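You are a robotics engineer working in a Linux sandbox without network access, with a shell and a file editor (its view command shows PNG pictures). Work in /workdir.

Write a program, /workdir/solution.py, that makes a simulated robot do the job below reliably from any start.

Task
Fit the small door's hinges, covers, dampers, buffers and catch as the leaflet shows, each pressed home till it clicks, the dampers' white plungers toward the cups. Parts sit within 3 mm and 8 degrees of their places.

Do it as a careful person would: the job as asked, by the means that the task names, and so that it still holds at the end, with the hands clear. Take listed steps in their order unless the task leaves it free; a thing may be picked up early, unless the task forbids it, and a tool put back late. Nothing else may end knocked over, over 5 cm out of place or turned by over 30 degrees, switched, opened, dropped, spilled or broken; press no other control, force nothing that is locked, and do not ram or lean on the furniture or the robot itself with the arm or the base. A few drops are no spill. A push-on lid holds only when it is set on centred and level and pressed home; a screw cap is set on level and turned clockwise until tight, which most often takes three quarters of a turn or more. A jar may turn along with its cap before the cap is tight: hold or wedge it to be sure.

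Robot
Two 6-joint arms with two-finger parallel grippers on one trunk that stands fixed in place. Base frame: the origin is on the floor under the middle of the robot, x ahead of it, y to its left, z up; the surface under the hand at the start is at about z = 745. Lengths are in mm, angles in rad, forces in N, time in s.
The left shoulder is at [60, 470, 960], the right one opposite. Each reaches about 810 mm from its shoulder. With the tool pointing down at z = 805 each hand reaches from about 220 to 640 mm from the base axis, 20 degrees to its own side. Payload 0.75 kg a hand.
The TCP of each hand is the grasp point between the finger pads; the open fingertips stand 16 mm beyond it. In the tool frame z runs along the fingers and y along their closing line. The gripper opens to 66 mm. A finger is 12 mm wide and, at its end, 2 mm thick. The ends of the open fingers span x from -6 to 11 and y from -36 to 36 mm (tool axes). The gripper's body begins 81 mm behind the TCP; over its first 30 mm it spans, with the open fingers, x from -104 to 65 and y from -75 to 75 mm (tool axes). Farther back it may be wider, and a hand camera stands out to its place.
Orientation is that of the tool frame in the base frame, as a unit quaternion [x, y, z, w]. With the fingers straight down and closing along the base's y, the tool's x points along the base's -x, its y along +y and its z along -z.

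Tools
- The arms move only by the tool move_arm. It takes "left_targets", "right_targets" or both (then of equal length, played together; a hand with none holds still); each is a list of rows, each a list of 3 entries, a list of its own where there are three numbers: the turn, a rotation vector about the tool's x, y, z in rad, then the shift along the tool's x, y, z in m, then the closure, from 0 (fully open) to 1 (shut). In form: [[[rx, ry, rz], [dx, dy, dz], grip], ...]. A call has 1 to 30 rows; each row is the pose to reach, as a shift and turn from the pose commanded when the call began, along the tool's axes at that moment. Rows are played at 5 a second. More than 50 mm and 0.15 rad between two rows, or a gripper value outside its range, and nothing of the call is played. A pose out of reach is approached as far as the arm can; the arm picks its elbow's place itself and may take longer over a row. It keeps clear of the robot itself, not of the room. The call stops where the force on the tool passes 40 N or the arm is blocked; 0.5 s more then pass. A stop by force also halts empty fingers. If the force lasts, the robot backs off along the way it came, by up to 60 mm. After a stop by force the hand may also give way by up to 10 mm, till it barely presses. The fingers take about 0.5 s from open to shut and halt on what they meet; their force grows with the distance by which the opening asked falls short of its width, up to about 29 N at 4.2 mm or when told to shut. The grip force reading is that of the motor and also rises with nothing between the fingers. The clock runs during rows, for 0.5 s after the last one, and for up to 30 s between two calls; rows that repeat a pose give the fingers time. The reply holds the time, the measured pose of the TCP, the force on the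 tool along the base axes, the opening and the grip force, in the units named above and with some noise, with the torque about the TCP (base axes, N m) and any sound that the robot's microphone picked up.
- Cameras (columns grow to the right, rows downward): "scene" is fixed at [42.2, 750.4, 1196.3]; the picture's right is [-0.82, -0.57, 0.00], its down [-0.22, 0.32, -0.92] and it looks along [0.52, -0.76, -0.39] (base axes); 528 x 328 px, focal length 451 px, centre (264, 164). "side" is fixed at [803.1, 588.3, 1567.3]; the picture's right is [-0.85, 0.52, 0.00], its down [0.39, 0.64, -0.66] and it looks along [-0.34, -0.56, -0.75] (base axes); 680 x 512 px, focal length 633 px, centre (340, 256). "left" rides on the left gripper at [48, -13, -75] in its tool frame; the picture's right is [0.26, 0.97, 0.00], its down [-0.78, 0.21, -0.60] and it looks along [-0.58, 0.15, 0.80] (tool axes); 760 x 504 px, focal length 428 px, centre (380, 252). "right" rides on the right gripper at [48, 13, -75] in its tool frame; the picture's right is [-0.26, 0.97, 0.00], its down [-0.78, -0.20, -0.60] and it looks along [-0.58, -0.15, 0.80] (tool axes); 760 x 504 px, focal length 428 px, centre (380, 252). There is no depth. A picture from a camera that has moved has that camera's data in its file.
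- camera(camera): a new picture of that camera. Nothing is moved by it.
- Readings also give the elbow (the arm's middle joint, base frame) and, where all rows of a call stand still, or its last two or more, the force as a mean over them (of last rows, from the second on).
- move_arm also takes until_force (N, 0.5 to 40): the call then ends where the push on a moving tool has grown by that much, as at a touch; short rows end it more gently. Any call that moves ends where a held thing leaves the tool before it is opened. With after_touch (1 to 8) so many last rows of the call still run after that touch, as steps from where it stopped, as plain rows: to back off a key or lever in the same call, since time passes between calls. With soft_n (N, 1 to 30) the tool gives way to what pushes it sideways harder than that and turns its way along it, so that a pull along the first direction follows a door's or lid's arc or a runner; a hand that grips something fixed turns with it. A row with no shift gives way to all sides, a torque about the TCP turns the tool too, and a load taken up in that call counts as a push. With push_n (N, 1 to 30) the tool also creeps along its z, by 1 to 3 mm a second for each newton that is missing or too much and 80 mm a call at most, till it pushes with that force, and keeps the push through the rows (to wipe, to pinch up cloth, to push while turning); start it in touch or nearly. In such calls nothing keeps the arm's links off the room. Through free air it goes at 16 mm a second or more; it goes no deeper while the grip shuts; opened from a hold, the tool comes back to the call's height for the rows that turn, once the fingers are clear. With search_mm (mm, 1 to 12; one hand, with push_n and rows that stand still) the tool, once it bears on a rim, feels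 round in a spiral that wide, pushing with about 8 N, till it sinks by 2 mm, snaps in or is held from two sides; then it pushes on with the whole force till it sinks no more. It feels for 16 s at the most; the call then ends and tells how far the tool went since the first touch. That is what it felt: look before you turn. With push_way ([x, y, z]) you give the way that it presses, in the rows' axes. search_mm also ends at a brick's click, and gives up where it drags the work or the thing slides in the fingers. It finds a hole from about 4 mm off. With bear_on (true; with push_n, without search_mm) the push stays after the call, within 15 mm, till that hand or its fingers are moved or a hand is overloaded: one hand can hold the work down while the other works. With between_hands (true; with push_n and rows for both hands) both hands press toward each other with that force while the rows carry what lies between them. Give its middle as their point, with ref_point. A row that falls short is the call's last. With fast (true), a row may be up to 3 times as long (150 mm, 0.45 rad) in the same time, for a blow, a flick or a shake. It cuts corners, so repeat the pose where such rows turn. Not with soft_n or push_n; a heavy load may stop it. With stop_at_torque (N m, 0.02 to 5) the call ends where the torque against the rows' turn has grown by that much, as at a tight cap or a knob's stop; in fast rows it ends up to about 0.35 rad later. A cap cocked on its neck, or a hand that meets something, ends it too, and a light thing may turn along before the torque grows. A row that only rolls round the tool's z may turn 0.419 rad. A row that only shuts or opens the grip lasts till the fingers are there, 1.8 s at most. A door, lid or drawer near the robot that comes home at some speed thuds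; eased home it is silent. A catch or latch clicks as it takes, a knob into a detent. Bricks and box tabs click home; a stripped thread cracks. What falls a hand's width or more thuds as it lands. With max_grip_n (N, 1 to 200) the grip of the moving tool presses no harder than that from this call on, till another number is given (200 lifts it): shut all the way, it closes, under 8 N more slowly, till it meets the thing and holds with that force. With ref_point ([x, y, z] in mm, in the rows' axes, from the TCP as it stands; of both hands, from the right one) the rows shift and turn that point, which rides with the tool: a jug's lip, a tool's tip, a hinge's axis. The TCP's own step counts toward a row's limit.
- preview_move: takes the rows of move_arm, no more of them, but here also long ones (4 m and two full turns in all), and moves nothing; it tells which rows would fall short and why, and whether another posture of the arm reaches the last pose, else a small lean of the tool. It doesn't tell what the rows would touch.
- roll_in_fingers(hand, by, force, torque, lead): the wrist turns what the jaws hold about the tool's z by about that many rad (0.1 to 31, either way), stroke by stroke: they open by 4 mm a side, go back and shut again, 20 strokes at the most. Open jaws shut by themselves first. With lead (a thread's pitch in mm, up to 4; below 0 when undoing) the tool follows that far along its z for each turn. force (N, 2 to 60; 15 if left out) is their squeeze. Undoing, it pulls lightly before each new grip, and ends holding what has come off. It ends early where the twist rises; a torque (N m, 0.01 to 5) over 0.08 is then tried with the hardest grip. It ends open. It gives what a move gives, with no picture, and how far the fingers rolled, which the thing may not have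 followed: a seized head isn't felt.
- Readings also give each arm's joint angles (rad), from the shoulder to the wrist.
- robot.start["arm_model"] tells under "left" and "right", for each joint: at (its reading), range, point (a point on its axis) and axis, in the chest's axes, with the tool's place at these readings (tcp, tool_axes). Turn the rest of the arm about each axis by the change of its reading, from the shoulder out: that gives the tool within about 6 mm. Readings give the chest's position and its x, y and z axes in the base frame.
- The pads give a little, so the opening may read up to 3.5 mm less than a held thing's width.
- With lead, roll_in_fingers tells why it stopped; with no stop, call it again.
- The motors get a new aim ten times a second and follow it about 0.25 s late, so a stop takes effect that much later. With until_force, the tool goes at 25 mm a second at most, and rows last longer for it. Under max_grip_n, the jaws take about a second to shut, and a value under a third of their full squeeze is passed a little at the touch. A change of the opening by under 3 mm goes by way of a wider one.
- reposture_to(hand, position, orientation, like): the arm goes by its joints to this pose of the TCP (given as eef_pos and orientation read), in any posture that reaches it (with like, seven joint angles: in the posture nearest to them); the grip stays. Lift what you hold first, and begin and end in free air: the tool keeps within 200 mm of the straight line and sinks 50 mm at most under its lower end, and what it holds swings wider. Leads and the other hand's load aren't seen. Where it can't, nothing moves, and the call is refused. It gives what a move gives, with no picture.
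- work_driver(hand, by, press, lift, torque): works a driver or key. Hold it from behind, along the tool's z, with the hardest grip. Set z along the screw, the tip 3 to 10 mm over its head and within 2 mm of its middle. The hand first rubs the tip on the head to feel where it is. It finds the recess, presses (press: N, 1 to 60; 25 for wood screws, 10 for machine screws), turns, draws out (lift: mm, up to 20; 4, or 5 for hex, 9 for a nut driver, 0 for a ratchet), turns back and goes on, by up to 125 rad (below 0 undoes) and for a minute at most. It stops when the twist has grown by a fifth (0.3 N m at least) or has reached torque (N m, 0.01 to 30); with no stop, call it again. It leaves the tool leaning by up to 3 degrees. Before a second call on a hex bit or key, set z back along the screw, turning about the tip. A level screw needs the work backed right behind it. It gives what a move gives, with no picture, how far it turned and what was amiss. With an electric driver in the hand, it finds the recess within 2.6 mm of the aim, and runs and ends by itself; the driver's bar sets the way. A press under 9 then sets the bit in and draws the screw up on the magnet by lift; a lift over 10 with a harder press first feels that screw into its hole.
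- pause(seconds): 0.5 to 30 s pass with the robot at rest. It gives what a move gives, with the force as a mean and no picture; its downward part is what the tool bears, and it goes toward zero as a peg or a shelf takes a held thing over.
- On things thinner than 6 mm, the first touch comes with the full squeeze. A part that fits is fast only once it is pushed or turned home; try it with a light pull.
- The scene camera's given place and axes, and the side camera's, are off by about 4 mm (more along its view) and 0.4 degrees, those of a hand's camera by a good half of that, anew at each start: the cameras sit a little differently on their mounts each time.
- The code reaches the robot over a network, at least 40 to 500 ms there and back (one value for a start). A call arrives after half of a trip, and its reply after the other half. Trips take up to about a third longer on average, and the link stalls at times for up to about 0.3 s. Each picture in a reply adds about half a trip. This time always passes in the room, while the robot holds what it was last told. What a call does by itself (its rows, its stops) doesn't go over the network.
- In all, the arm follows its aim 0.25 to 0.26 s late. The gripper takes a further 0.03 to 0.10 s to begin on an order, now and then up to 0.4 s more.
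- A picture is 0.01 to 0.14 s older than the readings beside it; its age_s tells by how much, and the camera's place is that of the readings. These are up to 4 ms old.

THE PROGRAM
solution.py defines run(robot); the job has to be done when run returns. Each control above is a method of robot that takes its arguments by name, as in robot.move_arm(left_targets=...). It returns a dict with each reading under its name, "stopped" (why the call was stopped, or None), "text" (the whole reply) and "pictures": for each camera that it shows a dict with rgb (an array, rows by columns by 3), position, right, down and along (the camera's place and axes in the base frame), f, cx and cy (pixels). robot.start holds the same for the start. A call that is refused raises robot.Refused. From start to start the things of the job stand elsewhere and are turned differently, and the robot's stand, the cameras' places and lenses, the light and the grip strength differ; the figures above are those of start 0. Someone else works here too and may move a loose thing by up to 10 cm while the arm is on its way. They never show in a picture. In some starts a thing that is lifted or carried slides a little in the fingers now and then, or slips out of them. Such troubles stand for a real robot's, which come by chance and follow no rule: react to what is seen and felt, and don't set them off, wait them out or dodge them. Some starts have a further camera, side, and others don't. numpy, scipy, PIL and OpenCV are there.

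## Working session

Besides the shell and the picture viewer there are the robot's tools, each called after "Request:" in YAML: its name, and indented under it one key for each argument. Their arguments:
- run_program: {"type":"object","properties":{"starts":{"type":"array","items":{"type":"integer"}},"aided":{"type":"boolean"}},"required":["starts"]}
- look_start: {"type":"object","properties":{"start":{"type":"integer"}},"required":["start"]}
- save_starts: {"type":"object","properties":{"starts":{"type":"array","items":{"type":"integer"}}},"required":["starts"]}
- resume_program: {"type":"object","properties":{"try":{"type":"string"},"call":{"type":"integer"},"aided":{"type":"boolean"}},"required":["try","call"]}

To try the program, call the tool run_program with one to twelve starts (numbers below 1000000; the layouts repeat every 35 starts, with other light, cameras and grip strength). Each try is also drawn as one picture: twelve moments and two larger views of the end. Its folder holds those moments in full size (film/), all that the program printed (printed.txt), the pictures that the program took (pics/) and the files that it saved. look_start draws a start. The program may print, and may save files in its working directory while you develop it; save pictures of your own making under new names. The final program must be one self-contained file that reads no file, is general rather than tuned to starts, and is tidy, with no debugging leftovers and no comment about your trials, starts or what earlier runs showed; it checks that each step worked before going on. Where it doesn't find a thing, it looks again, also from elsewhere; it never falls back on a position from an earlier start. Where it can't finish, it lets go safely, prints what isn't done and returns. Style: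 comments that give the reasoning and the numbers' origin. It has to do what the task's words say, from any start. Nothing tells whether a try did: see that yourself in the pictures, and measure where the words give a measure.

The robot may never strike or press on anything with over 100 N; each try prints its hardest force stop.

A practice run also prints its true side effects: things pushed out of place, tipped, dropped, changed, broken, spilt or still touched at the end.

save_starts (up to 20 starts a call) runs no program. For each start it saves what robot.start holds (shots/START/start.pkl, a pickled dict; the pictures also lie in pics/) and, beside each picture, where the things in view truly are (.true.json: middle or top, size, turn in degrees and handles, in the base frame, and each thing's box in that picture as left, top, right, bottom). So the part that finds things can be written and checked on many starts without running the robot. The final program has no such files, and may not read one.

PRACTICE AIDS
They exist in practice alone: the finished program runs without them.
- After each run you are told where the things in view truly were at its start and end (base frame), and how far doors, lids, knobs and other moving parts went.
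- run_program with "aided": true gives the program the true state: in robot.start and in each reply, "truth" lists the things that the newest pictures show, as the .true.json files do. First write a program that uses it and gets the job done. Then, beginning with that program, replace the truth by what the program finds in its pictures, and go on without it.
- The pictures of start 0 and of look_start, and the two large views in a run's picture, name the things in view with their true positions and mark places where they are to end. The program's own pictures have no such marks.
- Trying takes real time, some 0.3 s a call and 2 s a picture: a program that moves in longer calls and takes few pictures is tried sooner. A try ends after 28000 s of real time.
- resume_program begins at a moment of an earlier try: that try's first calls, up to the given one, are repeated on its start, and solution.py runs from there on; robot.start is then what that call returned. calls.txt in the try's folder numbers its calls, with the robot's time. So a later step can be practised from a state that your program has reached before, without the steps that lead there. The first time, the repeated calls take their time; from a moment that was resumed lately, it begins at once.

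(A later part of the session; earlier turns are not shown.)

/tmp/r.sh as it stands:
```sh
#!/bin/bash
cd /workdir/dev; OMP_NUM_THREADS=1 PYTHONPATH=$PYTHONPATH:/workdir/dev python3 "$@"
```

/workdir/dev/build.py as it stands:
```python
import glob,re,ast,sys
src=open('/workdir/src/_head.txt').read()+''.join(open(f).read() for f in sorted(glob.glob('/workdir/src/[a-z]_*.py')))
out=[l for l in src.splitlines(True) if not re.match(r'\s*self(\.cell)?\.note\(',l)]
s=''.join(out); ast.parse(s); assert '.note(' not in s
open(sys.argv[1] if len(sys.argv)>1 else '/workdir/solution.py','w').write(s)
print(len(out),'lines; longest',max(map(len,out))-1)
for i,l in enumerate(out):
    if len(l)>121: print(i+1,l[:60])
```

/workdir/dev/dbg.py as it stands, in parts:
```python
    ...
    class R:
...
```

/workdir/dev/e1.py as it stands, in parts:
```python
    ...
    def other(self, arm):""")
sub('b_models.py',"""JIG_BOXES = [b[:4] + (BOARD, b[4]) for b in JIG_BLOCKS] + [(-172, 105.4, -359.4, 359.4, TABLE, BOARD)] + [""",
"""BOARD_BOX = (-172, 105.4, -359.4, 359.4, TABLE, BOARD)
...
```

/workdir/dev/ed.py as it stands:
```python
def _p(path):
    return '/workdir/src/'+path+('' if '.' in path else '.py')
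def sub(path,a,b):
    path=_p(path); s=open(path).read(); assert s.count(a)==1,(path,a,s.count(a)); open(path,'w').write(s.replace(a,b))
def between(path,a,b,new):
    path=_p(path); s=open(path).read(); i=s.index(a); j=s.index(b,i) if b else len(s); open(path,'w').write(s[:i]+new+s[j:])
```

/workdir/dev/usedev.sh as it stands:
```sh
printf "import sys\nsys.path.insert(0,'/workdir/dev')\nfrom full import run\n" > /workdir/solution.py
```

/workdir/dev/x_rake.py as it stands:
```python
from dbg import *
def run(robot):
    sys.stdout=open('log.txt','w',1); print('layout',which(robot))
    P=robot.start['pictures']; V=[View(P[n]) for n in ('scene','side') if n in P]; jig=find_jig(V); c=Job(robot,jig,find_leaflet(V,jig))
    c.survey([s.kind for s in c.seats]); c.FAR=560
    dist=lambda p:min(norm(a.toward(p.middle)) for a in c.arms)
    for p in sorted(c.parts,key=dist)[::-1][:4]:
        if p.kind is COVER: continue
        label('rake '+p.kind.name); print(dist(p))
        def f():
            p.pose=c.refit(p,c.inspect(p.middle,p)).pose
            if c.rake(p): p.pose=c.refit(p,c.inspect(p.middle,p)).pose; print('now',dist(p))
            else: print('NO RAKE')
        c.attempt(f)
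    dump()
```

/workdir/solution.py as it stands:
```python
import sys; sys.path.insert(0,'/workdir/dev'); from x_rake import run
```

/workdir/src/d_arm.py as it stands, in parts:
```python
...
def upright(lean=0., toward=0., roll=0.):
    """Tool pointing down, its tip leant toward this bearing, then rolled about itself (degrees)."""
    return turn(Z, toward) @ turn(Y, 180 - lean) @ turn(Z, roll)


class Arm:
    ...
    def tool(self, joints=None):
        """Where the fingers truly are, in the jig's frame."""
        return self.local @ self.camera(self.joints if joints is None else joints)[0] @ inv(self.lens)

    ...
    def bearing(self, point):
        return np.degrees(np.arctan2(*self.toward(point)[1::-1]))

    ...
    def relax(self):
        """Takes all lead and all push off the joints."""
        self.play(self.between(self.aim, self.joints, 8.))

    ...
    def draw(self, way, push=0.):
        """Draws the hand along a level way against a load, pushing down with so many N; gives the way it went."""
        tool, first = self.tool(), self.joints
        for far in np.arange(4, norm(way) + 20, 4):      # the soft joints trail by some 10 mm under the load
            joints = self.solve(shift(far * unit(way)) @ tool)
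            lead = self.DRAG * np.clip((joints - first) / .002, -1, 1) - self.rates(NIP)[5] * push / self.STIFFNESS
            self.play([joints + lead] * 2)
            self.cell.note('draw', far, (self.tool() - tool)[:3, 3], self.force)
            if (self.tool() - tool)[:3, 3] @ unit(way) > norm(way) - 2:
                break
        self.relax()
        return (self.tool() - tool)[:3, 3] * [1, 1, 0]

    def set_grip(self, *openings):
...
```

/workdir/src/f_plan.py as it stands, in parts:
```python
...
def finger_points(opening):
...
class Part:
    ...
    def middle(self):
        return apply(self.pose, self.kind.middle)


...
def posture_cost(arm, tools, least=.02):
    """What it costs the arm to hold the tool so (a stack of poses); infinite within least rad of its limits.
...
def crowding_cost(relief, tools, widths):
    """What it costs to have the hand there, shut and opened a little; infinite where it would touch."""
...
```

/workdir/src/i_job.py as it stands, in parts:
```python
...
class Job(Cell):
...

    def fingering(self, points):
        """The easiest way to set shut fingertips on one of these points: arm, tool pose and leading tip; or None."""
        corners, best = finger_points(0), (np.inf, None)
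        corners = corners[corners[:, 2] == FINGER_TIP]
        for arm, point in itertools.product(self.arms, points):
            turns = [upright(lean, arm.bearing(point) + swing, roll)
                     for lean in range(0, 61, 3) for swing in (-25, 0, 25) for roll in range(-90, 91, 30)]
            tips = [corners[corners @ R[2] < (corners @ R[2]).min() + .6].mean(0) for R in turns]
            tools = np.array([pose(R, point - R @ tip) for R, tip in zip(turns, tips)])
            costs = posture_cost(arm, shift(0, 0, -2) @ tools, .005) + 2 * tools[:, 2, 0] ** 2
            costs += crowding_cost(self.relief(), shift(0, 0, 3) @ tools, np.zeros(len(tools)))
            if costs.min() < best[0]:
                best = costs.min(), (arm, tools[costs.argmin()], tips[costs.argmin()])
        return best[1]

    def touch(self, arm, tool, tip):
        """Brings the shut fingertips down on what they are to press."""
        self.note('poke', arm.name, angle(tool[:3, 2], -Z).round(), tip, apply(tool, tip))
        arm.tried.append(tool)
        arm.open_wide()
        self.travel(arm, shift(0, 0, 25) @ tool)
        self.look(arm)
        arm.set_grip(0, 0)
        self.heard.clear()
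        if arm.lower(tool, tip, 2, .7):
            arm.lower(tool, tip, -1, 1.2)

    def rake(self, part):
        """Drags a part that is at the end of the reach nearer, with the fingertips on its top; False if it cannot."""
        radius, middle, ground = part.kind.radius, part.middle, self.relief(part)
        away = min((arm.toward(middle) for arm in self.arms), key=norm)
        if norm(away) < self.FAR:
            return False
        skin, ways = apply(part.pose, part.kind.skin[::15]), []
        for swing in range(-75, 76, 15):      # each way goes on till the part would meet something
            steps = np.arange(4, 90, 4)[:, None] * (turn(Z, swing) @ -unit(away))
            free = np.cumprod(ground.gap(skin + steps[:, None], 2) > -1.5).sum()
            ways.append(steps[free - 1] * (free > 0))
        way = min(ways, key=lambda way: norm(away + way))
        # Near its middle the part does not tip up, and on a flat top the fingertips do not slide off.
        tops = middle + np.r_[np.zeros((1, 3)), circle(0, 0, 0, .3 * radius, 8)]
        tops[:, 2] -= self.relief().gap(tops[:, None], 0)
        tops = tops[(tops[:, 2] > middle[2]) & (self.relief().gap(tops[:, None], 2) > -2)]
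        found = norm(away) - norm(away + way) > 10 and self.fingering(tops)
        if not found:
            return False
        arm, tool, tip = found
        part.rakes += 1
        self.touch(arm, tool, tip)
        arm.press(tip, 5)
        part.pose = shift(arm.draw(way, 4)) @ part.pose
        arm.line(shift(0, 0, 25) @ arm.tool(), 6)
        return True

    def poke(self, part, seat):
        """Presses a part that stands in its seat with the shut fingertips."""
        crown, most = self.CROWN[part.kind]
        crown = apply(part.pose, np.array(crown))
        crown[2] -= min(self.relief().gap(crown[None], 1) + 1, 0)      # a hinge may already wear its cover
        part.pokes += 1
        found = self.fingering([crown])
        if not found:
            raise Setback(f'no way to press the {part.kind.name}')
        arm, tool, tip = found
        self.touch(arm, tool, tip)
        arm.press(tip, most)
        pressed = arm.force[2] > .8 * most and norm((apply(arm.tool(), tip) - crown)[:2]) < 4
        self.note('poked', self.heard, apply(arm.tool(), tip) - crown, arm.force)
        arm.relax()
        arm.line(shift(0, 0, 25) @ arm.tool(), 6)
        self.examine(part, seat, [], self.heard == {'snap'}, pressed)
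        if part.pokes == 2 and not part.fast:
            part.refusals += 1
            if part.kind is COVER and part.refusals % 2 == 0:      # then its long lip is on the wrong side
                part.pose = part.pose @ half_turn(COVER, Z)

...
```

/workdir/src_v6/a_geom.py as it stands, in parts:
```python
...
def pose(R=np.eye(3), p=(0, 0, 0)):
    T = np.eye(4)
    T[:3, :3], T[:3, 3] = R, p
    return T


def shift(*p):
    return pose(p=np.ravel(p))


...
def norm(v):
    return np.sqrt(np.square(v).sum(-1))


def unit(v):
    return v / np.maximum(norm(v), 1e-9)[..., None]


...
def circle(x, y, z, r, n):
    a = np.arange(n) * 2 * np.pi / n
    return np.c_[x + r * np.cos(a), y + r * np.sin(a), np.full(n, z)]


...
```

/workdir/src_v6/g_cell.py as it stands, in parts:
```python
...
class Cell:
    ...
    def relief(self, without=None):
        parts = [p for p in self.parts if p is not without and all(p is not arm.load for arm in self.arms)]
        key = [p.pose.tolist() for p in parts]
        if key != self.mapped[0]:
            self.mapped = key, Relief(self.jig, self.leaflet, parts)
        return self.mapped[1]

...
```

```bash
cd /workdir; for s in 0 12 6 20 10; do grep -v "low \|look \|slid?\|survey\|prs" runs/024_start$s/log.txt | awk '/draw/{c++; if(c%2)next} {print}' | cut -c1-130 | head -24; done
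```

```text
layout 0
== rake damper calls 14 cpu 20
736.1574900105247
 * located damper 0.86 [73. 92. 89.] [0.5 0.9] [ 170.83 -252.23  -22.73] deg [  0.3  -0.1 -65.1]
 * poke right 42.0 [ 3.6  -1.57 15.  ] [ 164.72 -257.68   -9.57]
 * draw 8.0 [-4.38 -2.11  1.04] [7.1, 3.0, 2.6]
 * draw 16.0 [-10.58  -5.44   0.37] [4.7, 2.2, 4.3]
 * draw 24.0 [-17.04 -19.18  -7.86] [4.9, 1.4, -1.6]
 * draw 32.0 [-24.43 -25.43 -17.58] [6.3, 0.8, -2.2]
 * draw 40.0 [-28.54 -32.38 -16.45] [6.5, 1.8, -2.1]
 * draw 48.0 [-32.45 -39.11 -14.59] [6.2, 0.8, -1.3]
 * draw 56.0 [-36.98 -45.73 -15.94] [6.8, 0.7, -2.7]
 * draw 64.0 [-41.38 -52.13 -15.05] [6.4, 0.5, -2.9]
 * draw 72.0 [-45.17 -57.87 -14.47] [6.1, 0.8, -2.3]
 * draw 80.0 [-49.51 -63.83 -12.57] [6.9, 0.5, -1.4]
 * located damper 0.17 [11.  6. 29.] [11.  95.5] [ 119.77 -309.62  -11.13] deg [ 74.9 -67.8 -72.4]
setback: the damper is not where it was
== rake buffer calls 64 cpu 23
639.3316790032824
 * located buffer 0.88 [30. 37. 36.] [12.8 89.2] [  75.74 -329.48  -11.76] deg [100.   43.  -99.7]
 * poke right 18.0 [ 3.6  -0.52 15.  ] [  73.04 -332.21   -5.04]
 * draw 8.0 [-7.41 -0.82  0.32] [6.0, 1.6, 2.7]
 * draw 16.0 [-18.69  -5.86 -10.47] [6.3, 1.4, -1.4]
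 * draw 24.0 [-25.3   -9.25  -9.77] [6.3, 1.0, -2.1]
layout 12
== rake damper calls 14 cpu 34
651.0095043339146
 * located damper 0.79 [88. 86. 90.] [0.3 0.7] [ 145.07 -306.88  -23.07] deg [  0.    0.3 164.9]
 * poke right 21.0 [ 3.6  -0.92 15.  ] [ 130.65 -305.3    -9.87]
 * draw 8.0 [-4.75 -2.01  0.07] [4.3, 2.9, 4.2]
 * draw 16.0 [-9.37 -5.47 -0.12] [3.5, 4.1, 6.0]
 * draw 24.0 [-11.81 -24.14  -7.22] [4.0, 0.2, -1.2]
 * draw 32.0 [-16.97 -31.63 -15.45] [5.3, 0.5, -2.1]
 * draw 40.0 [-18.61 -36.43 -13.73] [6.6, 3.4, -0.6]
 * draw 48.0 [-20.05 -40.91 -12.2 ] [7.4, 3.1, -1.4]
 * draw 56.0 [-21.43 -51.56 -10.62] [6.8, 0.9, -0.7]
 * draw 64.0 [-24.89 -61.62 -11.43] [4.2, 0.2, -1.0]
 * draw 72.0 [-28.58 -68.62 -15.28] [5.6, 0.9, -2.0]
 * draw 80.0 [-30.68 -76.36 -16.11] [5.2, 0.6, -1.0]
 * draw 88.0 [-32.79 -84.02 -15.16] [4.8, 0.3, -1.4]
 * located damper 0.18 [ 5. 20. 31.] [23.1 60.5] [  91.53 -377.92  -20.34] deg [   0.1  -87.3 -155.8]
setback: the damper is not where it was
== rake hinge calls 64 cpu 38
534.5584999934451
 * located hinge 0.63 [193. 156. 176.] [0.4 0.2] [-190.76   82.32  -14.02] deg [ 12.  -20.8  95. ]
NO RAKE
layout 6
== rake hinge calls 14 cpu 36
632.824468792125
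 * located hinge 0.56 [184. 167. 136.] [0.3 1.2] [ 119.24 -360.17  -12.81] deg [ -35.7   17.3 -126.5]
 * poke right 24.0 [ 8.6  -0.52 15.  ] [ 139.72 -353.97    4.89]
 * draw 8.0 [-1.31 -7.95  0.54] [2.3, -0.2, -0.7]
 * draw 16.0 [ -4.44 -15.38  -3.72] [5.4, 0.0, -1.9]
 * draw 24.0 [ -6.15 -22.65  -5.98] [4.4, 0.1, -1.1]
 * draw 32.0 [ -7.46 -30.3   -7.45] [5.2, -0.3, -1.7]
 * draw 40.0 [ -9.58 -39.15  -9.52] [5.5, -0.6, -1.0]
 * draw 48.0 [-11.5  -46.41 -11.  ] [6.1, -0.9, -1.7]
 * draw 56.0 [-12.11 -54.27 -10.49] [2.9, -0.7, -1.2]
 * draw 64.0 [-14.82 -62.52 -11.55] [5.6, -0.4, -2.4]
 * draw 72.0 [-15.72 -69.97 -10.83] [3.8, 0.2, -1.0]
 * draw 80.0 [-16.52 -77.84 -10.41] [4.8, 0.3, -1.8]
 * draw 88.0 [-17.72 -85.99  -9.88] [3.5, -0.9, -1.3]
 * located hinge 0.15 [30. 21. 27.] [ 38.7 159.6] [ 111.7  -374.57  -17.04] deg [-144.6  -69.4   70.4]
setback: the hinge is not where it was
== rake hinge calls 65 cpu 40
578.528191995745
 * located hinge 0.67 [149. 198. 172.] [0.7 0.4] [-148.06   42.76   -2.38] deg [-17.3 -16.1 -94.7]
 * poke left 18.0 [ 7.97  0.78 15.  ] [-144.94   73.29   13.77]
 * draw 8.0 [-6.82  7.45 -5.23] [2.8, -4.2, 0.3]
 * draw 16.0 [-12.16  14.77  -8.25] [2.6, -3.5, -0.7]
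layout 20
== rake hinge calls 14 cpu 36
704.1756508754218
 * located hinge 0.51 [150. 131. 106.] [1.1 0.8] [ 123.72 -293.3   -12.38] deg [37.8  9.2 92.7]
 * poke right 45.0 [ 8.6   1.57 15.  ] [ 127.74 -323.76    3.93]
 * draw 8.0 [-1.37 -9.11 -4.4 ] [3.4, 0.5, -0.8]
 * draw 16.0 [ -3.59 -16.46 -10.15] [4.8, 1.7, -1.2]
 * draw 24.0 [ -3.6  -24.66 -13.2 ] [6.1, 0.8, -2.0]
 * draw 32.0 [ -3.46 -33.28 -14.98] [5.6, 0.9, -2.2]
 * draw 40.0 [ -3.94 -40.78 -16.84] [4.7, 1.5, -2.6]
 * draw 48.0 [ -4.01 -49.83 -18.64] [4.8, 1.5, -1.8]
 * draw 56.0 [ -3.08 -56.93 -17.74] [5.6, 0.3, -1.9]
 * draw 64.0 [ -3.05 -65.21 -18.22] [7.0, 0.4, -2.7]
 * draw 72.0 [ -2.59 -72.82 -17.04] [6.2, -0.2, -2.3]
 * draw 80.0 [ -2.16 -81.08 -16.93] [5.1, 0.5, -2.7]
 * draw 88.0 [ -2.02 -88.24 -16.61] [2.5, -0.4, -1.6]
 * located hinge 0.11 [33. 11. 17.] [ 28. 146.] [ 112.18 -377.65  -22.3 ] deg [115.4  75.6 -36. ]
setback: the hinge is not where it was
== rake buffer calls 62 cpu 40
565.9324494957893
 * located buffer 0.89 [35. 29. 30.] [0.3 6.9] [ 19.8  376.08 -22.87] deg [   0.8    1.8 -150.4]
 * poke left 9.0 [ 3.6 -0.  15. ] [ 16.72 376.06 -13.38]
 * draw 8.0 [-10.04   0.18  -3.46] [4.7, 0.6, -1.3]
 * draw 16.0 [-19.18   0.66  -6.43] [5.0, 0.3, -2.1]
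layout 10
== rake buffer calls 14 cpu 36
663.4581580043468
 * located buffer 0.93 [41. 42. 38.] [0.5 3.5] [136.87 274.31 -21.39] deg [-178.5   23.2   -0.6]
 * poke left 30.0 [ 3.6   1.57 15.  ] [134.69 276.49 -13.41]
 * draw 8.0 [-2.13  4.53  0.45] [4.3, -2.7, 4.1]
 * draw 16.0 [-2.97 17.47 -2.62] [5.1, 0.0, 1.2]
 * draw 24.0 [ -9.33  23.86 -12.21] [4.8, -1.8, -2.6]
 * draw 32.0 [-10.14  31.87 -12.28] [5.9, -1.1, -1.7]
 * draw 40.0 [-12.35  39.79 -12.44] [5.4, -0.7, -2.4]
 * draw 48.0 [-13.55  47.27 -11.8 ] [6.3, -1.4, -1.2]
 * draw 56.0 [-14.96  54.57 -11.87] [5.4, -0.8, -1.2]
 * draw 64.0 [-16.47  62.35 -11.92] [5.7, -2.1, -2.4]
 * draw 72.0 [-17.76  70.24 -10.78] [5.4, -0.8, -2.5]
 * draw 80.0 [-20.16  77.41 -10.63] [5.2, -1.1, -1.9]
 * draw 88.0 [-21.16  85.76 -10.43] [5.1, -1.4, -3.3]
 * located buffer 0.13 [2. 2. 8.] [  9.1 136.4] [112.99 351.99 -25.  ] deg [ 30.7  36.9 -84.3]
setback: the buffer is not where it was
== rake damper calls 66 cpu 39
556.4185765503456
 * located damper 0.79 [65. 83. 96.] [0.4 1.1] [-160.95   46.37  -10.93] deg [  -0.1    0.9 -105. ]
NO RAKE
```

```bash
cd /workdir; cat > /tmp/e5.py <<'E'
from ed import *
B,C,D,E,F,G,I=('b_models','c_view','d_arm','e_parts','f_plan','g_cell','i_job')
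sub(D,"""            if (self.tool() - tool)[:3, 3] @ unit(way) > norm(way) - 2:
                break
        self.relax()
        return (self.tool() - tool)[:3, 3] * [1, 1, 0]
""","""            gone = (self.tool() - tool)[:3, 3]
            if gone @ unit(way) > norm(way) - 2 or (push and gone[2] < -6):      # there, or slid off
                break
        self.relax()
        return (self.tool() - tool)[:3, 3] * [1, 1, 0]
""")
between(I,"    def fingering","    def touch",'''    def fingering(self, point):
        """The easiest way to set shut fingertips on this point: the arm, the tool's pose and its lowest tip; or None."""
        corners, choices, costs = finger_points(0), [], []
        corners = corners[corners[:, 2] == FINGER_TIP]
        for arm in self.arms:
            turns = [upright(lean, arm.bearing(point) + swing, roll)
                     for lean in range(0, 61, 3) for swing in (-25, 0, 25) for roll in range(-90, 91, 30)]
            tips = [corners[corners @ R[2] < (corners @ R[2]).min() + .6].mean(0) for R in turns]
            tools = np.array([pose(R, point - R @ tip) for R, tip in zip(turns, tips)])
            choices += [(arm, tool, tip) for tool, tip in zip(tools, tips)]
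            costs += list(posture_cost(arm, shift(0, 0, -2) @ tools, .005) + 2 * tools[:, 2, 0] ** 2 +
                          crowding_cost(self.relief(), shift(0, 0, 3) @ tools, np.zeros(len(tools))))
        return choices[np.argmin(costs)] if np.isfinite(costs).any() else None

''')
sub(I,"self.fingering([crown])","self.fingering(crown)")
sub(I,"range(-75, 76, 15):","range(-60, 61, 15):")
sub(I,"way = min(ways, key=lambda way: norm(away + way))","way = min(ways, key=lambda way: norm(away + way) + .25 * norm(way))")
between(I,"        # Near its middle the part","        if not found:\n            return False",'''        # Pressed on the far side of its top, the part slides; on the near side it rolls over, which also brings it nearer.
        tops = middle + np.r_[np.zeros((1, 3)), circle(0, 0, 0, .3 * radius, 12)]
        tops[:, 2] -= self.relief().gap(tops[:, None], 0)
        tops = tops[(tops[:, 2] > middle[2]) & (self.relief().gap(tops[:, None], 1) > -1.5)]
        found = norm(away) - norm(away + way) > 10 and next(
            filter(None, map(self.fingering, tops[np.argsort(tops @ way)])), None)
''')
E
/tmp/r.sh /tmp/e5.py; sed -i 's/\[::-1\]\[:4\]/[::-1][:2]/' dev/x_rake.py
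```

```text
(no output)
```

Request:
run_program:
  starts: [0,12,5]

```text
start 0: the program ran to its end; ended at 171 s after 124 calls; force stops 0; side effects: none; picture: runs/025_start0/film.png
truly, at the start (base frame, mm): press-in hinge middle [576.0, 314.0, 759.0], turned -77.0 degrees; press-in hinge middle [444.0, -304.0, 770.0], turned -179.0 degrees; cup cover middle [620.0, 175.0, 768.0], turned -90.0 degrees; cup cover middle [620.0, -315.0, 768.0], turned -90.0 degrees; hinge damper middle [431.0, 267.0, 767.0], turned 117.0 degrees; hinge damper middle [777.0, -327.0, 755.0], turned -155.0 degrees; door buffer middle [463.0, 213.0, 766.0], turned -119.0 degrees; door buffer middle [689.0, -393.0, 766.0], turned 123.0 degrees; magnet catch middle [539.0, -366.0, 766.0], turned -172.0 degrees; door jig board middle [570.0, -70.0, 763.0], turned -90.0 degrees; small cabinet door middle [603.0, -70.0, 766.0], turned -90.0 degrees
truly, at the end (base frame, mm): press-in hinge middle [576.0, 314.0, 759.0], turned -77.0 degrees; press-in hinge middle [444.0, -304.0, 770.0], turned -179.0 degrees; cup cover middle [620.0, 175.0, 768.0], turned -90.0 degrees; cup cover middle [620.0, -315.0, 768.0], turned -90.0 degrees; hinge damper middle [431.0, 267.0, 767.0], turned 117.0 degrees; hinge damper middle [730.0, -366.0, 755.0], turned -160.0 degrees; door buffer middle [463.0, 213.0, 766.0], turned -119.0 degrees; door buffer middle [678.0, -397.0, 764.0], turned 113.0 degrees; magnet catch middle [539.0, -366.0, 766.0], turned -172.0 degrees; small cabinet door middle [603.0, -70.0, 766.0], turned -90.0 degrees; door jig board middle [570.0, -70.0, 763.0], turned -90.0 degrees; door leaflet middle [838.0, -37.0, 878.0], turned -86.0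 degrees

start 12: the program ran to its end; ended at 144 s after 90 calls; force stops 0; side effects: none; picture: runs/025_start12/film.png
truly, at the start (base frame, mm): press-in hinge middle [365.0, 31.0, 759.0], turned 5.0 degrees; press-in hinge middle [363.0, -79.0, 759.0], turned 179.0 degrees; cup cover middle [570.0, 225.0, 768.0], turned -90.0 degrees; cup cover middle [570.0, -265.0, 768.0], turned -90.0 degrees; hinge damper middle [550.0, 374.0, 755.0], turned -135.0 degrees; hinge damper middle [692.0, -325.0, 755.0], turned 75.0 degrees; door buffer middle [385.0, 358.0, 754.0], turned -173.0 degrees; door buffer middle [454.0, -443.0, 754.0], turned -157.0 degrees; magnet catch middle [506.0, -361.0, 766.0], turned 161.0 degrees; door jig board middle [520.0, -20.0, 763.0], turned -90.0 degrees; small cabinet door middle [553.0, -20.0, 766.0], turned -90.0 degrees
truly, at the end (base frame, mm): press-in hinge middle [365.0, 31.0, 759.0], turned 5.0 degrees; press-in hinge middle [363.0, -79.0, 759.0], turned 179.0 degrees; cup cover middle [570.0, 225.0, 768.0], turned -90.0 degrees; cup cover middle [570.0, -265.0, 768.0], turned -90.0 degrees; hinge damper middle [550.0, 374.0, 755.0], turned -135.0 degrees; hinge damper middle [668.0, -402.0, 755.0], turned 74.0 degrees; door buffer middle [385.0, 358.0, 754.0], turned -173.0 degrees; door buffer middle [454.0, -443.0, 754.0], turned -157.0 degrees; magnet catch middle [506.0, -361.0, 766.0], turned 161.0 degrees; door leaflet middle [785.0, -30.0, 878.0], turned -91.0 degrees; small cabinet door middle [553.0, -20.0, 766.0], turned -90.0 degrees

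start 5: the program ran to its end; ended at 87 s after 33 calls; force stops 0; side effects: none; picture: runs/025_start5/film.png
truly, at the start (base frame, mm): press-in hinge middle [603.0, 230.0, 770.0], turned 74.0 degrees; press-in hinge middle [363.0, -155.0, 763.0], turned -158.0 degrees; cup cover middle [570.0, 125.0, 768.0], turned -90.0 degrees; cup cover middle [570.0, -365.0, 768.0], turned -90.0 degrees; hinge damper middle [548.0, 268.0, 755.0], turned 21.0 degrees; hinge damper middle [677.0, -428.0, 755.0], turned 7.0 degrees; door buffer middle [396.0, -81.0, 766.0], turned 160.0 degrees; door buffer middle [597.0, -350.0, 764.0], turned -89.0 degrees; magnet catch middle [385.0, -305.0, 766.0], turned 99.0 degrees; door jig board middle [520.0, -120.0, 763.0], turned -90.0 degrees; small cabinet door middle [553.0, -120.0, 766.0], turned -90.0 degrees
truly, at the end (base frame, mm): press-in hinge middle [603.0, 230.0, 770.0], turned 74.0 degrees; press-in hinge middle [363.0, -155.0, 763.0], turned -158.0 degrees; cup cover middle [570.0, 125.0, 768.0], turned -90.0 degrees; cup cover middle [570.0, -365.0, 768.0], turned -90.0 degrees; hinge damper middle [548.0, 268.0, 755.0], turned 21.0 degrees; hinge damper middle [728.0, -429.0, 755.0], turned 5.0 degrees; door buffer middle [396.0, -81.0, 766.0], turned 160.0 degrees; door buffer middle [597.0, -350.0, 764.0], turned -89.0 degrees; magnet catch middle [385.0, -305.0, 766.0], turned 99.0 degrees; small cabinet door middle [553.0, -120.0, 766.0], turned -90.0 degrees; door leaflet middle [783.0, -112.0, 878.0], turned -88.0 degrees; door jig board middle [520.0, -120.0, 763.0], turned -90.0 degrees
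```

```bash
cd /workdir; for s in 0 12 5; do grep -v "low \|look \|slid?\|survey" runs/025_start$s/log.txt | awk '/draw|prs/{c++; if(c%2)next} {print}' | cut -c1-130 | head -24; done
```

```text
layout 0
== rake damper calls 14 cpu 19
736.150352566494
 * located damper 0.86 [73. 91. 89.] [0.3 1.2] [ 170.89 -252.06  -22.74] deg [  0.2  -0.1 -65.1]
 * poke right 45.0 [ 3.6  -1.57 15.  ] [ 180.88 -253.19   -9.51]
 * draw 4.0 [-3.68 -0.77  0.2 ] [8.9, 1.8, 3.5]
 * draw 12.0 [-9.78 -4.61  0.33] [8.4, 1.6, 3.9]
 * draw 20.0 [-15.28  -9.09   0.53] [8.2, 2.4, 3.4]
 * draw 28.0 [-21.99 -15.04   0.45] [7.9, 2.4, 3.6]
 * draw 36.0 [-27.91 -20.07   0.36] [7.1, 2.5, 2.3]
 * draw 44.0 [-34.03 -25.68   0.39] [7.5, 2.1, 3.7]
 * draw 52.0 [-39.45 -30.52   0.51] [6.7, 2.1, 3.2]
 * draw 60.0 [-45.37 -36.13   0.44] [6.0, 2.2, 3.0]
 * located damper 0.81 [71. 67. 85.] [2.3 5.2] [ 125.15 -290.39  -22.79] deg [  0.4  -0.3 -70.2]
now 683.9309552965016
== rake buffer calls 62 cpu 21
639.3725417526916
 * located buffer 0.91 [31. 33. 30.] [0.2 2.4] [  85.91 -322.93  -10.78] deg [ 0.7 -1.  59.3]
 * poke right 21.0 [ 3.6  -0.92 15.  ] [  88.57 -321.4    -1.22]
 * draw 4.0 [-4.71 -0.62  1.01] [6.4, 1.5, 5.3]
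 * draw 12.0 [-13.65  -4.5    0.04] [2.7, 0.3, 5.1]
 * draw 20.0 [-22.27  -8.11  -4.55] [4.0, 0.4, 4.1]
 * located buffer 0.55 [16. 26. 26.] [12.8 88.6] [  67.91 -329.46  -11.94] deg [-16.9  86.6  17.8]
setback: the buffer is not where it was
layout 12
== rake damper calls 14 cpu 36
651.1362772279851
 * located damper 0.79 [88. 84. 91.] [0.4 0.8] [ 145.04 -307.07  -22.91] deg [ -0.1   0.6 164.8]
 * poke right 33.0 [ 8.6  -1.57 15.  ] [ 143.56 -298.     -9.78]
 * draw 4.0 [-0.67 -0.98  0.1 ] [4.8, 2.8, 2.2]
 * draw 12.0 [-3.83 -6.48  0.17] [4.9, 2.7, 2.8]
 * draw 20.0 [ -7.02 -14.24   0.2 ] [5.1, 1.8, 2.6]
 * draw 28.0 [ -9.03 -20.61   0.12] [3.6, 1.6, 2.1]
 * draw 36.0 [-10.38 -28.98   0.1 ] [5.5, 1.3, 2.2]
 * draw 44.0 [-12.66 -36.13   0.05] [4.2, 2.6, 2.8]
 * draw 52.0 [-15.04 -44.61  -0.11] [4.1, 2.3, 1.7]
 * draw 60.0 [-16.57 -51.42   0.09] [5.9, 1.7, 2.1]
 * draw 68.0 [-18.75 -58.6   -0.05] [4.8, 2.6, 2.9]
 * draw 76.0 [-21.41 -67.18   0.1 ] [5.3, 1.5, 1.5]
 * draw 84.0 [-23.79 -74.77  -0.15] [5.1, 1.9, 1.7]
 * draw 92.0 [-26.17 -81.51  -0.1 ] [4.7, 1.1, 1.6]
 * located damper 0.8 [93. 82. 91.] [9.3 0.4] [ 121.02 -383.35  -22.87] deg [ -0.2   0.5 164.4]
now 614.6603396557011
layout 5
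== rake damper calls 14 cpu 37
616.1905287100685
 * located damper 0.26 [41. 27. 24.] [ 11.7 172.5] [ 119.56 -306.07  -13.41] deg [ -4.6  -2.3 -90.6]
setback: the damper is not where it was
```

```bash
cd /workdir; bash dev/usedev.sh; python3 dev/build.py /tmp/built.py
```

```text
2173 lines; longest 123
1930         """The easiest way to set shut fingertips on this po
1966         # Pressed on the far side of its top, the part slide
```

Request:
run_program:
  starts: [35,105,84,85,86,87,88,89,91,92,93,94]

```text
start 35: the program ran to its end; ended at 1456 s after 1013 calls; force stops 0; side effects: none; picture: runs/026_start35/film.png
truly, at the start (base frame, mm): press-in hinge middle [576.0, 314.0, 759.0], turned -77.0 degrees; press-in hinge middle [444.0, -304.0, 770.0], turned -179.0 degrees; cup cover middle [620.0, 175.0, 768.0], turned -90.0 degrees; cup cover middle [620.0, -315.0, 768.0], turned -90.0 degrees; hinge damper middle [431.0, 267.0, 767.0], turned 117.0 degrees; hinge damper middle [777.0, -327.0, 755.0], turned -155.0 degrees; door buffer middle [463.0, 213.0, 766.0], turned -119.0 degrees; door buffer middle [689.0, -393.0, 766.0], turned 123.0 degrees; magnet catch middle [539.0, -366.0, 766.0], turned -172.0 degrees; door jig board middle [570.0, -70.0, 763.0], turned -90.0 degrees; small cabinet door middle [603.0, -70.0, 766.0], turned -90.0 degrees
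truly, at the end (base frame, mm): press-in hinge middle [500.0, 40.0, 785.0], turned -90.0 degrees; press-in hinge middle [500.0, -180.0, 785.0], turned -89.0 degrees; cup cover middle [620.0, 175.0, 768.0], turned -90.0 degrees; cup cover middle [379.0, 111.0, 749.0], turned 59.0 degrees; hinge damper middle [431.0, 267.0, 767.0], turned 117.0 degrees; hinge damper middle [777.0, -327.0, 755.0], turned -155.0 degrees; door buffer middle [463.0, 213.0, 766.0], turned -119.0 degrees; door buffer middle [689.0, -393.0, 766.0], turned 124.0 degrees; magnet catch middle [539.0, -366.0, 766.0], turned -172.0 degrees

start 105: the program ran to its end; ended at 1296 s after 770 calls; force stops 0; side effects: none; picture: runs/026_start105/film.png
truly, at the start (base frame, mm): press-in hinge middle [576.0, 314.0, 759.0], turned -77.0 degrees; press-in hinge middle [444.0, -304.0, 770.0], turned -179.0 degrees; cup cover middle [620.0, 175.0, 768.0], turned -90.0 degrees; cup cover middle [620.0, -315.0, 768.0], turned -90.0 degrees; hinge damper middle [431.0, 267.0, 767.0], turned 117.0 degrees; hinge damper middle [777.0, -327.0, 755.0], turned -155.0 degrees; door buffer middle [463.0, 213.0, 766.0], turned -119.0 degrees; door buffer middle [689.0, -393.0, 766.0], turned 123.0 degrees; magnet catch middle [539.0, -366.0, 766.0], turned -172.0 degrees; door jig board middle [570.0, -70.0, 763.0], turned -90.0 degrees; small cabinet door middle [603.0, -70.0, 766.0], turned -90.0 degrees
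truly, at the end (base frame, mm): press-in hinge middle [500.0, 40.0, 785.0], turned -90.0 degrees; press-in hinge middle [499.0, -180.0, 785.0], turned -90.0 degrees; cup cover middle [542.0, 40.0, 780.0], turned -90.0 degrees; cup cover middle [542.0, -180.0, 780.0], turned -90.0 degrees; hinge damper middle [490.0, 40.0, 805.0], turned -90.0 degrees; hinge damper middle [490.0, -180.0, 805.0], turned -90.0 degrees; door buffer middle [675.0, 85.0, 777.0], turned -167.0 degrees; door buffer middle [631.0, -325.0, 764.0], turned 29.0 degrees; magnet catch middle [539.0, -366.0, 766.0], turned -171.0 degrees

start 84: the program ran to its end; ended at 1657 s after 886 calls; force stops 0; side effects: none; picture: runs/026_start84/film.png
truly, at the start (base frame, mm): press-in hinge middle [396.0, 71.0, 770.0], turned -168.0 degrees; press-in hinge middle [520.0, -445.0, 759.0], turned -95.0 degrees; cup cover middle [570.0, 175.0, 768.0], turned -90.0 degrees; cup cover middle [570.0, -315.0, 768.0], turned -90.0 degrees; hinge damper middle [409.0, 330.0, 755.0], turned -34.0 degrees; hinge damper middle [393.0, -457.0, 757.0], turned -121.0 degrees; door buffer middle [441.0, 144.0, 766.0], turned 28.0 degrees; door buffer middle [625.0, -420.0, 766.0], turned 149.0 degrees; magnet catch middle [422.0, -183.0, 766.0], turned -34.0 degrees; door jig board middle [520.0, -70.0, 763.0], turned -90.0 degrees; small cabinet door middle [553.0, -70.0, 766.0], turned -90.0 degrees
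truly, at the end (base frame, mm): press-in hinge middle [448.0, 41.0, 782.0], turned -90.0 degrees; press-in hinge middle [449.0, -179.0, 785.0], turned -90.0 degrees; cup cover middle [491.0, 41.0, 781.0], turned -91.0 degrees; cup cover middle [492.0, -179.0, 780.0], turned -90.0 degrees; hinge damper middle [437.0, 41.0, 801.0], turned -91.0 degrees; hinge damper middle [393.0, -457.0, 757.0], turned -121.0 degrees; door buffer middle [441.0, 144.0, 766.0], turned 28.0 degrees; door buffer middle [624.0, -420.0, 766.0], turned 149.0 degrees; magnet catch middle [470.0, -551.0, 754.0], turned 121.0 degrees

start 85: the program ran to its end; ended at 1196 s after 826 calls; force stops 0; side effects: none; picture: runs/026_start85/film.png
truly, at the start (base frame, mm): press-in hinge middle [456.0, 278.0, 770.0], turned 92.0 degrees; press-in hinge middle [701.0, -324.0, 759.0], turned 15.0 degrees; cup cover middle [570.0, 225.0, 768.0], turned -90.0 degrees; cup cover middle [570.0, -265.0, 768.0], turned -90.0 degrees; hinge damper middle [601.0, 302.0, 767.0], turned 93.0 degrees; hinge damper middle [533.0, -397.0, 757.0], turned -103.0 degrees; door buffer middle [474.0, 394.0, 754.0], turned -79.0 degrees; door buffer middle [446.0, -413.0, 754.0], turned 121.0 degrees; magnet catch middle [534.0, -303.0, 766.0], turned 124.0 degrees; door jig board middle [520.0, -20.0, 763.0], turned -90.0 degrees; small cabinet door middle [553.0, -20.0, 766.0], turned -90.0 degrees
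truly, at the end (base frame, mm): press-in hinge middle [450.0, 90.0, 785.0], turned -90.0 degrees; press-in hinge middle [450.0, -130.0, 785.0], turned -90.0 degrees; cup cover middle [492.0, 90.0, 780.0], turned -90.0 degrees; cup cover middle [493.0, -130.0, 780.0], turned -90.0 degrees; hinge damper middle [440.0, 90.0, 805.0], turned -90.0 degrees; hinge damper middle [441.0, -130.0, 805.0], turned -90.0 degrees; door buffer middle [625.0, 135.0, 777.0], turned -8.0 degrees; door buffer middle [626.0, -175.0, 777.0], turned 27.0 degrees; magnet catch middle [626.0, -20.0, 776.0], turned 86.0 degrees

start 86: the program ran to its end; ended at 974 s after 763 calls; force stops 0; side effects: none; picture: runs/026_start86/film.png
truly, at the start (base frame, mm): press-in hinge middle [384.0, 168.0, 762.0], turned 118.0 degrees; press-in hinge middle [475.0, -411.0, 759.0], turned -106.0 degrees; cup cover middle [570.0, 225.0, 768.0], turned -90.0 degrees; cup cover middle [570.0, -265.0, 768.0], turned -90.0 degrees; hinge damper middle [477.0, 364.0, 755.0], turned -120.0 degrees; hinge damper middle [342.0, -309.0, 757.0], turned -46.0 degrees; door buffer middle [622.0, 299.0, 766.0], turned -56.0 degrees; door buffer middle [401.0, -207.0, 766.0], turned -17.0 degrees; magnet catch middle [572.0, -431.0, 754.0], turned 110.0 degrees; door jig board middle [520.0, -20.0, 763.0], turned -90.0 degrees; small cabinet door middle [553.0, -20.0, 766.0], turned -90.0 degrees
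truly, at the end (base frame, mm): press-in hinge middle [450.0, 90.0, 785.0], turned -90.0 degrees; press-in hinge middle [450.0, -130.0, 785.0], turned -90.0 degrees; cup cover middle [492.0, 90.0, 780.0], turned -90.0 degrees; cup cover middle [493.0, -130.0, 780.0], turned -90.0 degrees; hinge damper middle [440.0, 90.0, 805.0], turned -90.0 degrees; hinge damper middle [441.0, -130.0, 805.0], turned -89.0 degrees; door buffer middle [625.0, 135.0, 777.0], turned -105.0 degrees; door buffer middle [626.0, -175.0, 777.0], turned 56.0 degrees; magnet catch middle [626.0, -20.0, 776.0], turned -166.0 degrees

start 87: the program ran to its end; ended at 1055 s after 788 calls; force stops 0; side effects: none; picture: runs/026_start87/film.png
truly, at the start (base frame, mm): press-in hinge middle [381.0, 209.0, 762.0], turned 67.0 degrees; press-in hinge middle [348.0, 71.0, 761.0], turned -140.0 degrees; cup cover middle [570.0, 225.0, 768.0], turned -90.0 degrees; cup cover middle [570.0, -265.0, 768.0], turned -90.0 degrees; hinge damper middle [597.0, 364.0, 756.0], turned 52.0 degrees; hinge damper middle [592.0, -427.0, 755.0], turned -107.0 degrees; door buffer middle [546.0, 356.0, 754.0], turned 113.0 degrees; door buffer middle [371.0, -151.0, 754.0], turned 83.0 degrees; magnet catch middle [366.0, -357.0, 754.0], turned -80.0 degrees; door jig board middle [520.0, -20.0, 763.0], turned -90.0 degrees; small cabinet door middle [553.0, -20.0, 766.0], turned -90.0 degrees
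truly, at the end (base frame, mm): press-in hinge middle [450.0, 90.0, 785.0], turned -90.0 degrees; press-in hinge middle [450.0, -130.0, 785.0], turned -90.0 degrees; cup cover middle [493.0, 90.0, 780.0], turned -90.0 degrees; cup cover middle [493.0, -130.0, 780.0], turned -90.0 degrees; hinge damper middle [441.0, 90.0, 805.0], turned -90.0 degrees; hinge damper middle [441.0, -130.0, 805.0], turned -90.0 degrees; door buffer middle [626.0, 135.0, 777.0], turned 19.0 degrees; door buffer middle [626.0, -175.0, 777.0], turned 111.0 degrees; magnet catch middle [626.0, -20.0, 776.0], turned 155.0 degrees

start 88: the program ran to its end; ended at 1442 s after 910 calls; force stops 0; side effects: none; picture: runs/026_start88/film.png
truly, at the start (base frame, mm): press-in hinge middle [348.0, 218.0, 761.0], turned -48.0 degrees; press-in hinge middle [357.0, -128.0, 759.0], turned -172.0 degrees; cup cover middle [570.0, 325.0, 768.0], turned -90.0 degrees; cup cover middle [570.0, -165.0, 768.0], turned -90.0 degrees; hinge damper middle [634.0, 409.0, 767.0], turned -159.0 degrees; hinge damper middle [645.0, -268.0, 767.0], turned -155.0 degrees; door buffer middle [593.0, 487.0, 754.0], turned 35.0 degrees; door buffer middle [486.0, -222.0, 766.0], turned 10.0 degrees; magnet catch middle [338.0, -269.0, 754.0], turned 45.0 degrees; door jig board middle [520.0, 80.0, 763.0], turned -90.0 degrees; small cabinet door middle [553.0, 80.0, 766.0], turned -90.0 degrees
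truly, at the end (base frame, mm): press-in hinge middle [451.0, -30.0, 785.0], turned -90.0 degrees; press-in hinge middle [450.0, 190.0, 785.0], turned -90.0 degrees; cup cover middle [493.0, 190.0, 780.0], turned -90.0 degrees; cup cover middle [493.0, -30.0, 780.0], turned -90.0 degrees; hinge damper middle [441.0, 190.0, 805.0], turned -90.0 degrees; hinge damper middle [441.0, -30.0, 805.0], turned -90.0 degrees; door buffer middle [626.0, 235.0, 777.0], turned 66.0 degrees; door buffer middle [626.0, -75.0, 777.0], turned 77.0 degrees; magnet catch middle [338.0, -269.0, 754.0], turned 45.0 degrees

start 89: the program ran to its end; ended at 1332 s after 794 calls; force stops 0; side effects: none; picture: runs/026_start89/film.png
truly, at the start (base frame, mm): press-in hinge middle [374.0, 241.0, 767.0], turned -148.0 degrees; press-in hinge middle [351.0, 101.0, 761.0], turned -147.0 degrees; cup cover middle [570.0, 275.0, 768.0], turned -90.0 degrees; cup cover middle [570.0, -215.0, 768.0], turned -90.0 degrees; hinge damper middle [539.0, 407.0, 758.0], turned 145.0 degrees; hinge damper middle [410.0, -91.0, 767.0], turned -37.0 degrees; door buffer middle [392.0, 422.0, 754.0], turned 12.0 degrees; door buffer middle [391.0, -29.0, 766.0], turned -125.0 degrees; magnet catch middle [420.0, -147.0, 766.0], turned -103.0 degrees; door jig board middle [520.0, 30.0, 763.0], turned -90.0 degrees; small cabinet door middle [553.0, 30.0, 766.0], turned -90.0 degrees
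truly, at the end (base frame, mm): press-in hinge middle [450.0, 140.0, 785.0], turned -90.0 degrees; press-in hinge middle [450.0, -80.0, 785.0], turned -91.0 degrees; cup cover middle [492.0, 140.0, 780.0], turned -90.0 degrees; cup cover middle [493.0, -81.0, 780.0], turned -90.0 degrees; hinge damper middle [440.0, 140.0, 805.0], turned -90.0 degrees; hinge damper middle [441.0, -80.0, 805.0], turned -89.0 degrees; door buffer middle [625.0, 185.0, 777.0], turned 147.0 degrees; door buffer middle [626.0, -125.0, 777.0], turned -97.0 degrees; magnet catch middle [626.0, 30.0, 776.0], turned -96.0 degrees

start 91: the program ran to its end; ended at 1341 s after 979 calls; force stops 0; side effects: none; picture: runs/026_start91/film.png
truly, at the start (base frame, mm): press-in hinge middle [347.0, 302.0, 761.0], turned -140.0 degrees; press-in hinge middle [374.0, -99.0, 767.0], turned -135.0 degrees; cup cover middle [570.0, 225.0, 768.0], turned -90.0 degrees; cup cover middle [570.0, -265.0, 768.0], turned -90.0 degrees; hinge damper middle [398.0, 66.0, 767.0], turned -68.0 degrees; hinge damper middle [429.0, -298.0, 767.0], turned 107.0 degrees; door buffer middle [500.0, 304.0, 764.0], turned -96.0 degrees; door buffer middle [450.0, -248.0, 766.0], turned 30.0 degrees; magnet catch middle [534.0, -280.0, 766.0], turned 137.0 degrees; door jig board middle [520.0, -20.0, 763.0], turned -90.0 degrees; small cabinet door middle [553.0, -20.0, 766.0], turned -90.0 degrees
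truly, at the end (base frame, mm): press-in hinge middle [451.0, -129.0, 785.0], turned -90.0 degrees; press-in hinge middle [451.0, 91.0, 785.0], turned -90.0 degrees; cup cover middle [494.0, 91.0, 780.0], turned -90.0 degrees; cup cover middle [493.0, -129.0, 780.0], turned -89.0 degrees; hinge damper middle [442.0, 91.0, 805.0], turned -90.0 degrees; hinge damper middle [441.0, -129.0, 805.0], turned -90.0 degrees; door buffer middle [627.0, 136.0, 777.0], turned 169.0 degrees; door buffer middle [626.0, -174.0, 777.0], turned 43.0 degrees; magnet catch middle [626.0, -19.0, 776.0], turned -141.0 degrees

start 92: the program ran to its end; ended at 1742 s after 1055 calls; force stops 0; side effects: none; picture: runs/026_start92/film.png
truly, at the start (base frame, mm): press-in hinge middle [590.0, 307.0, 759.0], turned 156.0 degrees; press-in hinge middle [396.0, -92.0, 770.0], turned 147.0 degrees; cup cover middle [570.0, 125.0, 768.0], turned -90.0 degrees; cup cover middle [570.0, -365.0, 768.0], turned -90.0 degrees; hinge damper middle [619.0, 175.0, 767.0], turned 34.0 degrees; hinge damper middle [418.0, -444.0, 767.0], turned -172.0 degrees; door buffer middle [350.0, 223.0, 754.0], turned -64.0 degrees; door buffer middle [350.0, -376.0, 754.0], turned 39.0 degrees; magnet catch middle [398.0, -221.0, 766.0], turned -37.0 degrees; door jig board middle [520.0, -120.0, 763.0], turned -90.0 degrees; small cabinet door middle [553.0, -120.0, 766.0], turned -90.0 degrees
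truly, at the end (base frame, mm): press-in hinge middle [450.0, -9.0, 785.0], turned -90.0 degrees; press-in hinge middle [450.0, -230.0, 785.0], turned -90.0 degrees; cup cover middle [493.0, -229.0, 780.0], turned -89.0 degrees; cup cover middle [493.0, -9.0, 780.0], turned -90.0 degrees; hinge damper middle [441.0, -230.0, 805.0], turned -90.0 degrees; hinge damper middle [441.0, -9.0, 805.0], turned -89.0 degrees; door buffer middle [626.0, 36.0, 777.0], turned -52.0 degrees; door buffer middle [626.0, -274.0, 777.0], turned 146.0 degrees; magnet catch middle [626.0, -119.0, 776.0], turned 123.0 degrees

start 93: the program ran to its end; ended at 941 s after 685 calls; force stops 0; side effects: none; picture: runs/026_start93/film.png
truly, at the start (base frame, mm): press-in hinge middle [360.0, 20.0, 759.0], turned -3.0 degrees; press-in hinge middle [381.0, -263.0, 767.0], turned -148.0 degrees; cup cover middle [570.0, 225.0, 768.0], turned -90.0 degrees; cup cover middle [570.0, -265.0, 768.0], turned -90.0 degrees; hinge damper middle [573.0, 363.0, 758.0], turned -1.0 degrees; hinge damper middle [656.0, -319.0, 767.0], turned -126.0 degrees; door buffer middle [453.0, 273.0, 766.0], turned -169.0 degrees; door buffer middle [521.0, -426.0, 754.0], turned 103.0 degrees; magnet catch middle [391.0, -375.0, 766.0], turned -71.0 degrees; door jig board middle [520.0, -20.0, 763.0], turned -90.0 degrees; small cabinet door middle [553.0, -20.0, 766.0], turned -90.0 degrees
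truly, at the end (base frame, mm): press-in hinge middle [451.0, 90.0, 785.0], turned -90.0 degrees; press-in hinge middle [450.0, -130.0, 785.0], turned -89.0 degrees; cup cover middle [494.0, 90.0, 780.0], turned -90.0 degrees; cup cover middle [493.0, -130.0, 780.0], turned -90.0 degrees; hinge damper middle [442.0, 90.0, 805.0], turned -90.0 degrees; hinge damper middle [441.0, -130.0, 805.0], turned -90.0 degrees; door buffer middle [627.0, 135.0, 777.0], turned -106.0 degrees; door buffer middle [626.0, -175.0, 777.0], turned -174.0 degrees; magnet catch middle [626.0, -20.0, 776.0], turned -116.0 degrees

start 94: the program ran to its end; ended at 1700 s after 928 calls; force stops 0; side effects: none; picture: runs/026_start94/film.png
truly, at the start (base frame, mm): press-in hinge middle [410.0, 126.0, 759.0], turned -3.0 degrees; press-in hinge middle [493.0, -349.0, 762.0], turned 143.0 degrees; cup cover middle [620.0, 275.0, 768.0], turned -90.0 degrees; cup cover middle [620.0, -215.0, 768.0], turned -90.0 degrees; hinge damper middle [466.0, 430.0, 755.0], turned -17.0 degrees; hinge damper middle [404.0, -57.0, 757.0], turned 100.0 degrees; door buffer middle [570.0, 422.0, 754.0], turned 103.0 degrees; door buffer middle [614.0, -361.0, 754.0], turned 66.0 degrees; magnet catch middle [683.0, -296.0, 766.0], turned -132.0 degrees; door jig board middle [570.0, 30.0, 763.0], turned -90.0 degrees; small cabinet door middle [603.0, 30.0, 766.0], turned -90.0 degrees
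truly, at the end (base frame, mm): press-in hinge middle [488.0, 163.0, 785.0], turned -90.0 degrees; press-in hinge middle [488.0, -57.0, 785.0], turned -90.0 degrees; cup cover middle [531.0, 163.0, 780.0], turned -89.0 degrees; cup cover middle [531.0, -57.0, 780.0], turned -90.0 degrees; hinge damper middle [479.0, 163.0, 805.0], turned -90.0 degrees; hinge damper middle [479.0, -58.0, 805.0], turned -90.0 degrees; door buffer middle [664.0, 208.0, 777.0], turned 9.0 degrees; door buffer middle [664.0, -102.0, 777.0], turned 20.0 degrees; magnet catch middle [664.0, 53.0, 776.0], turned -148.0 degrees
```

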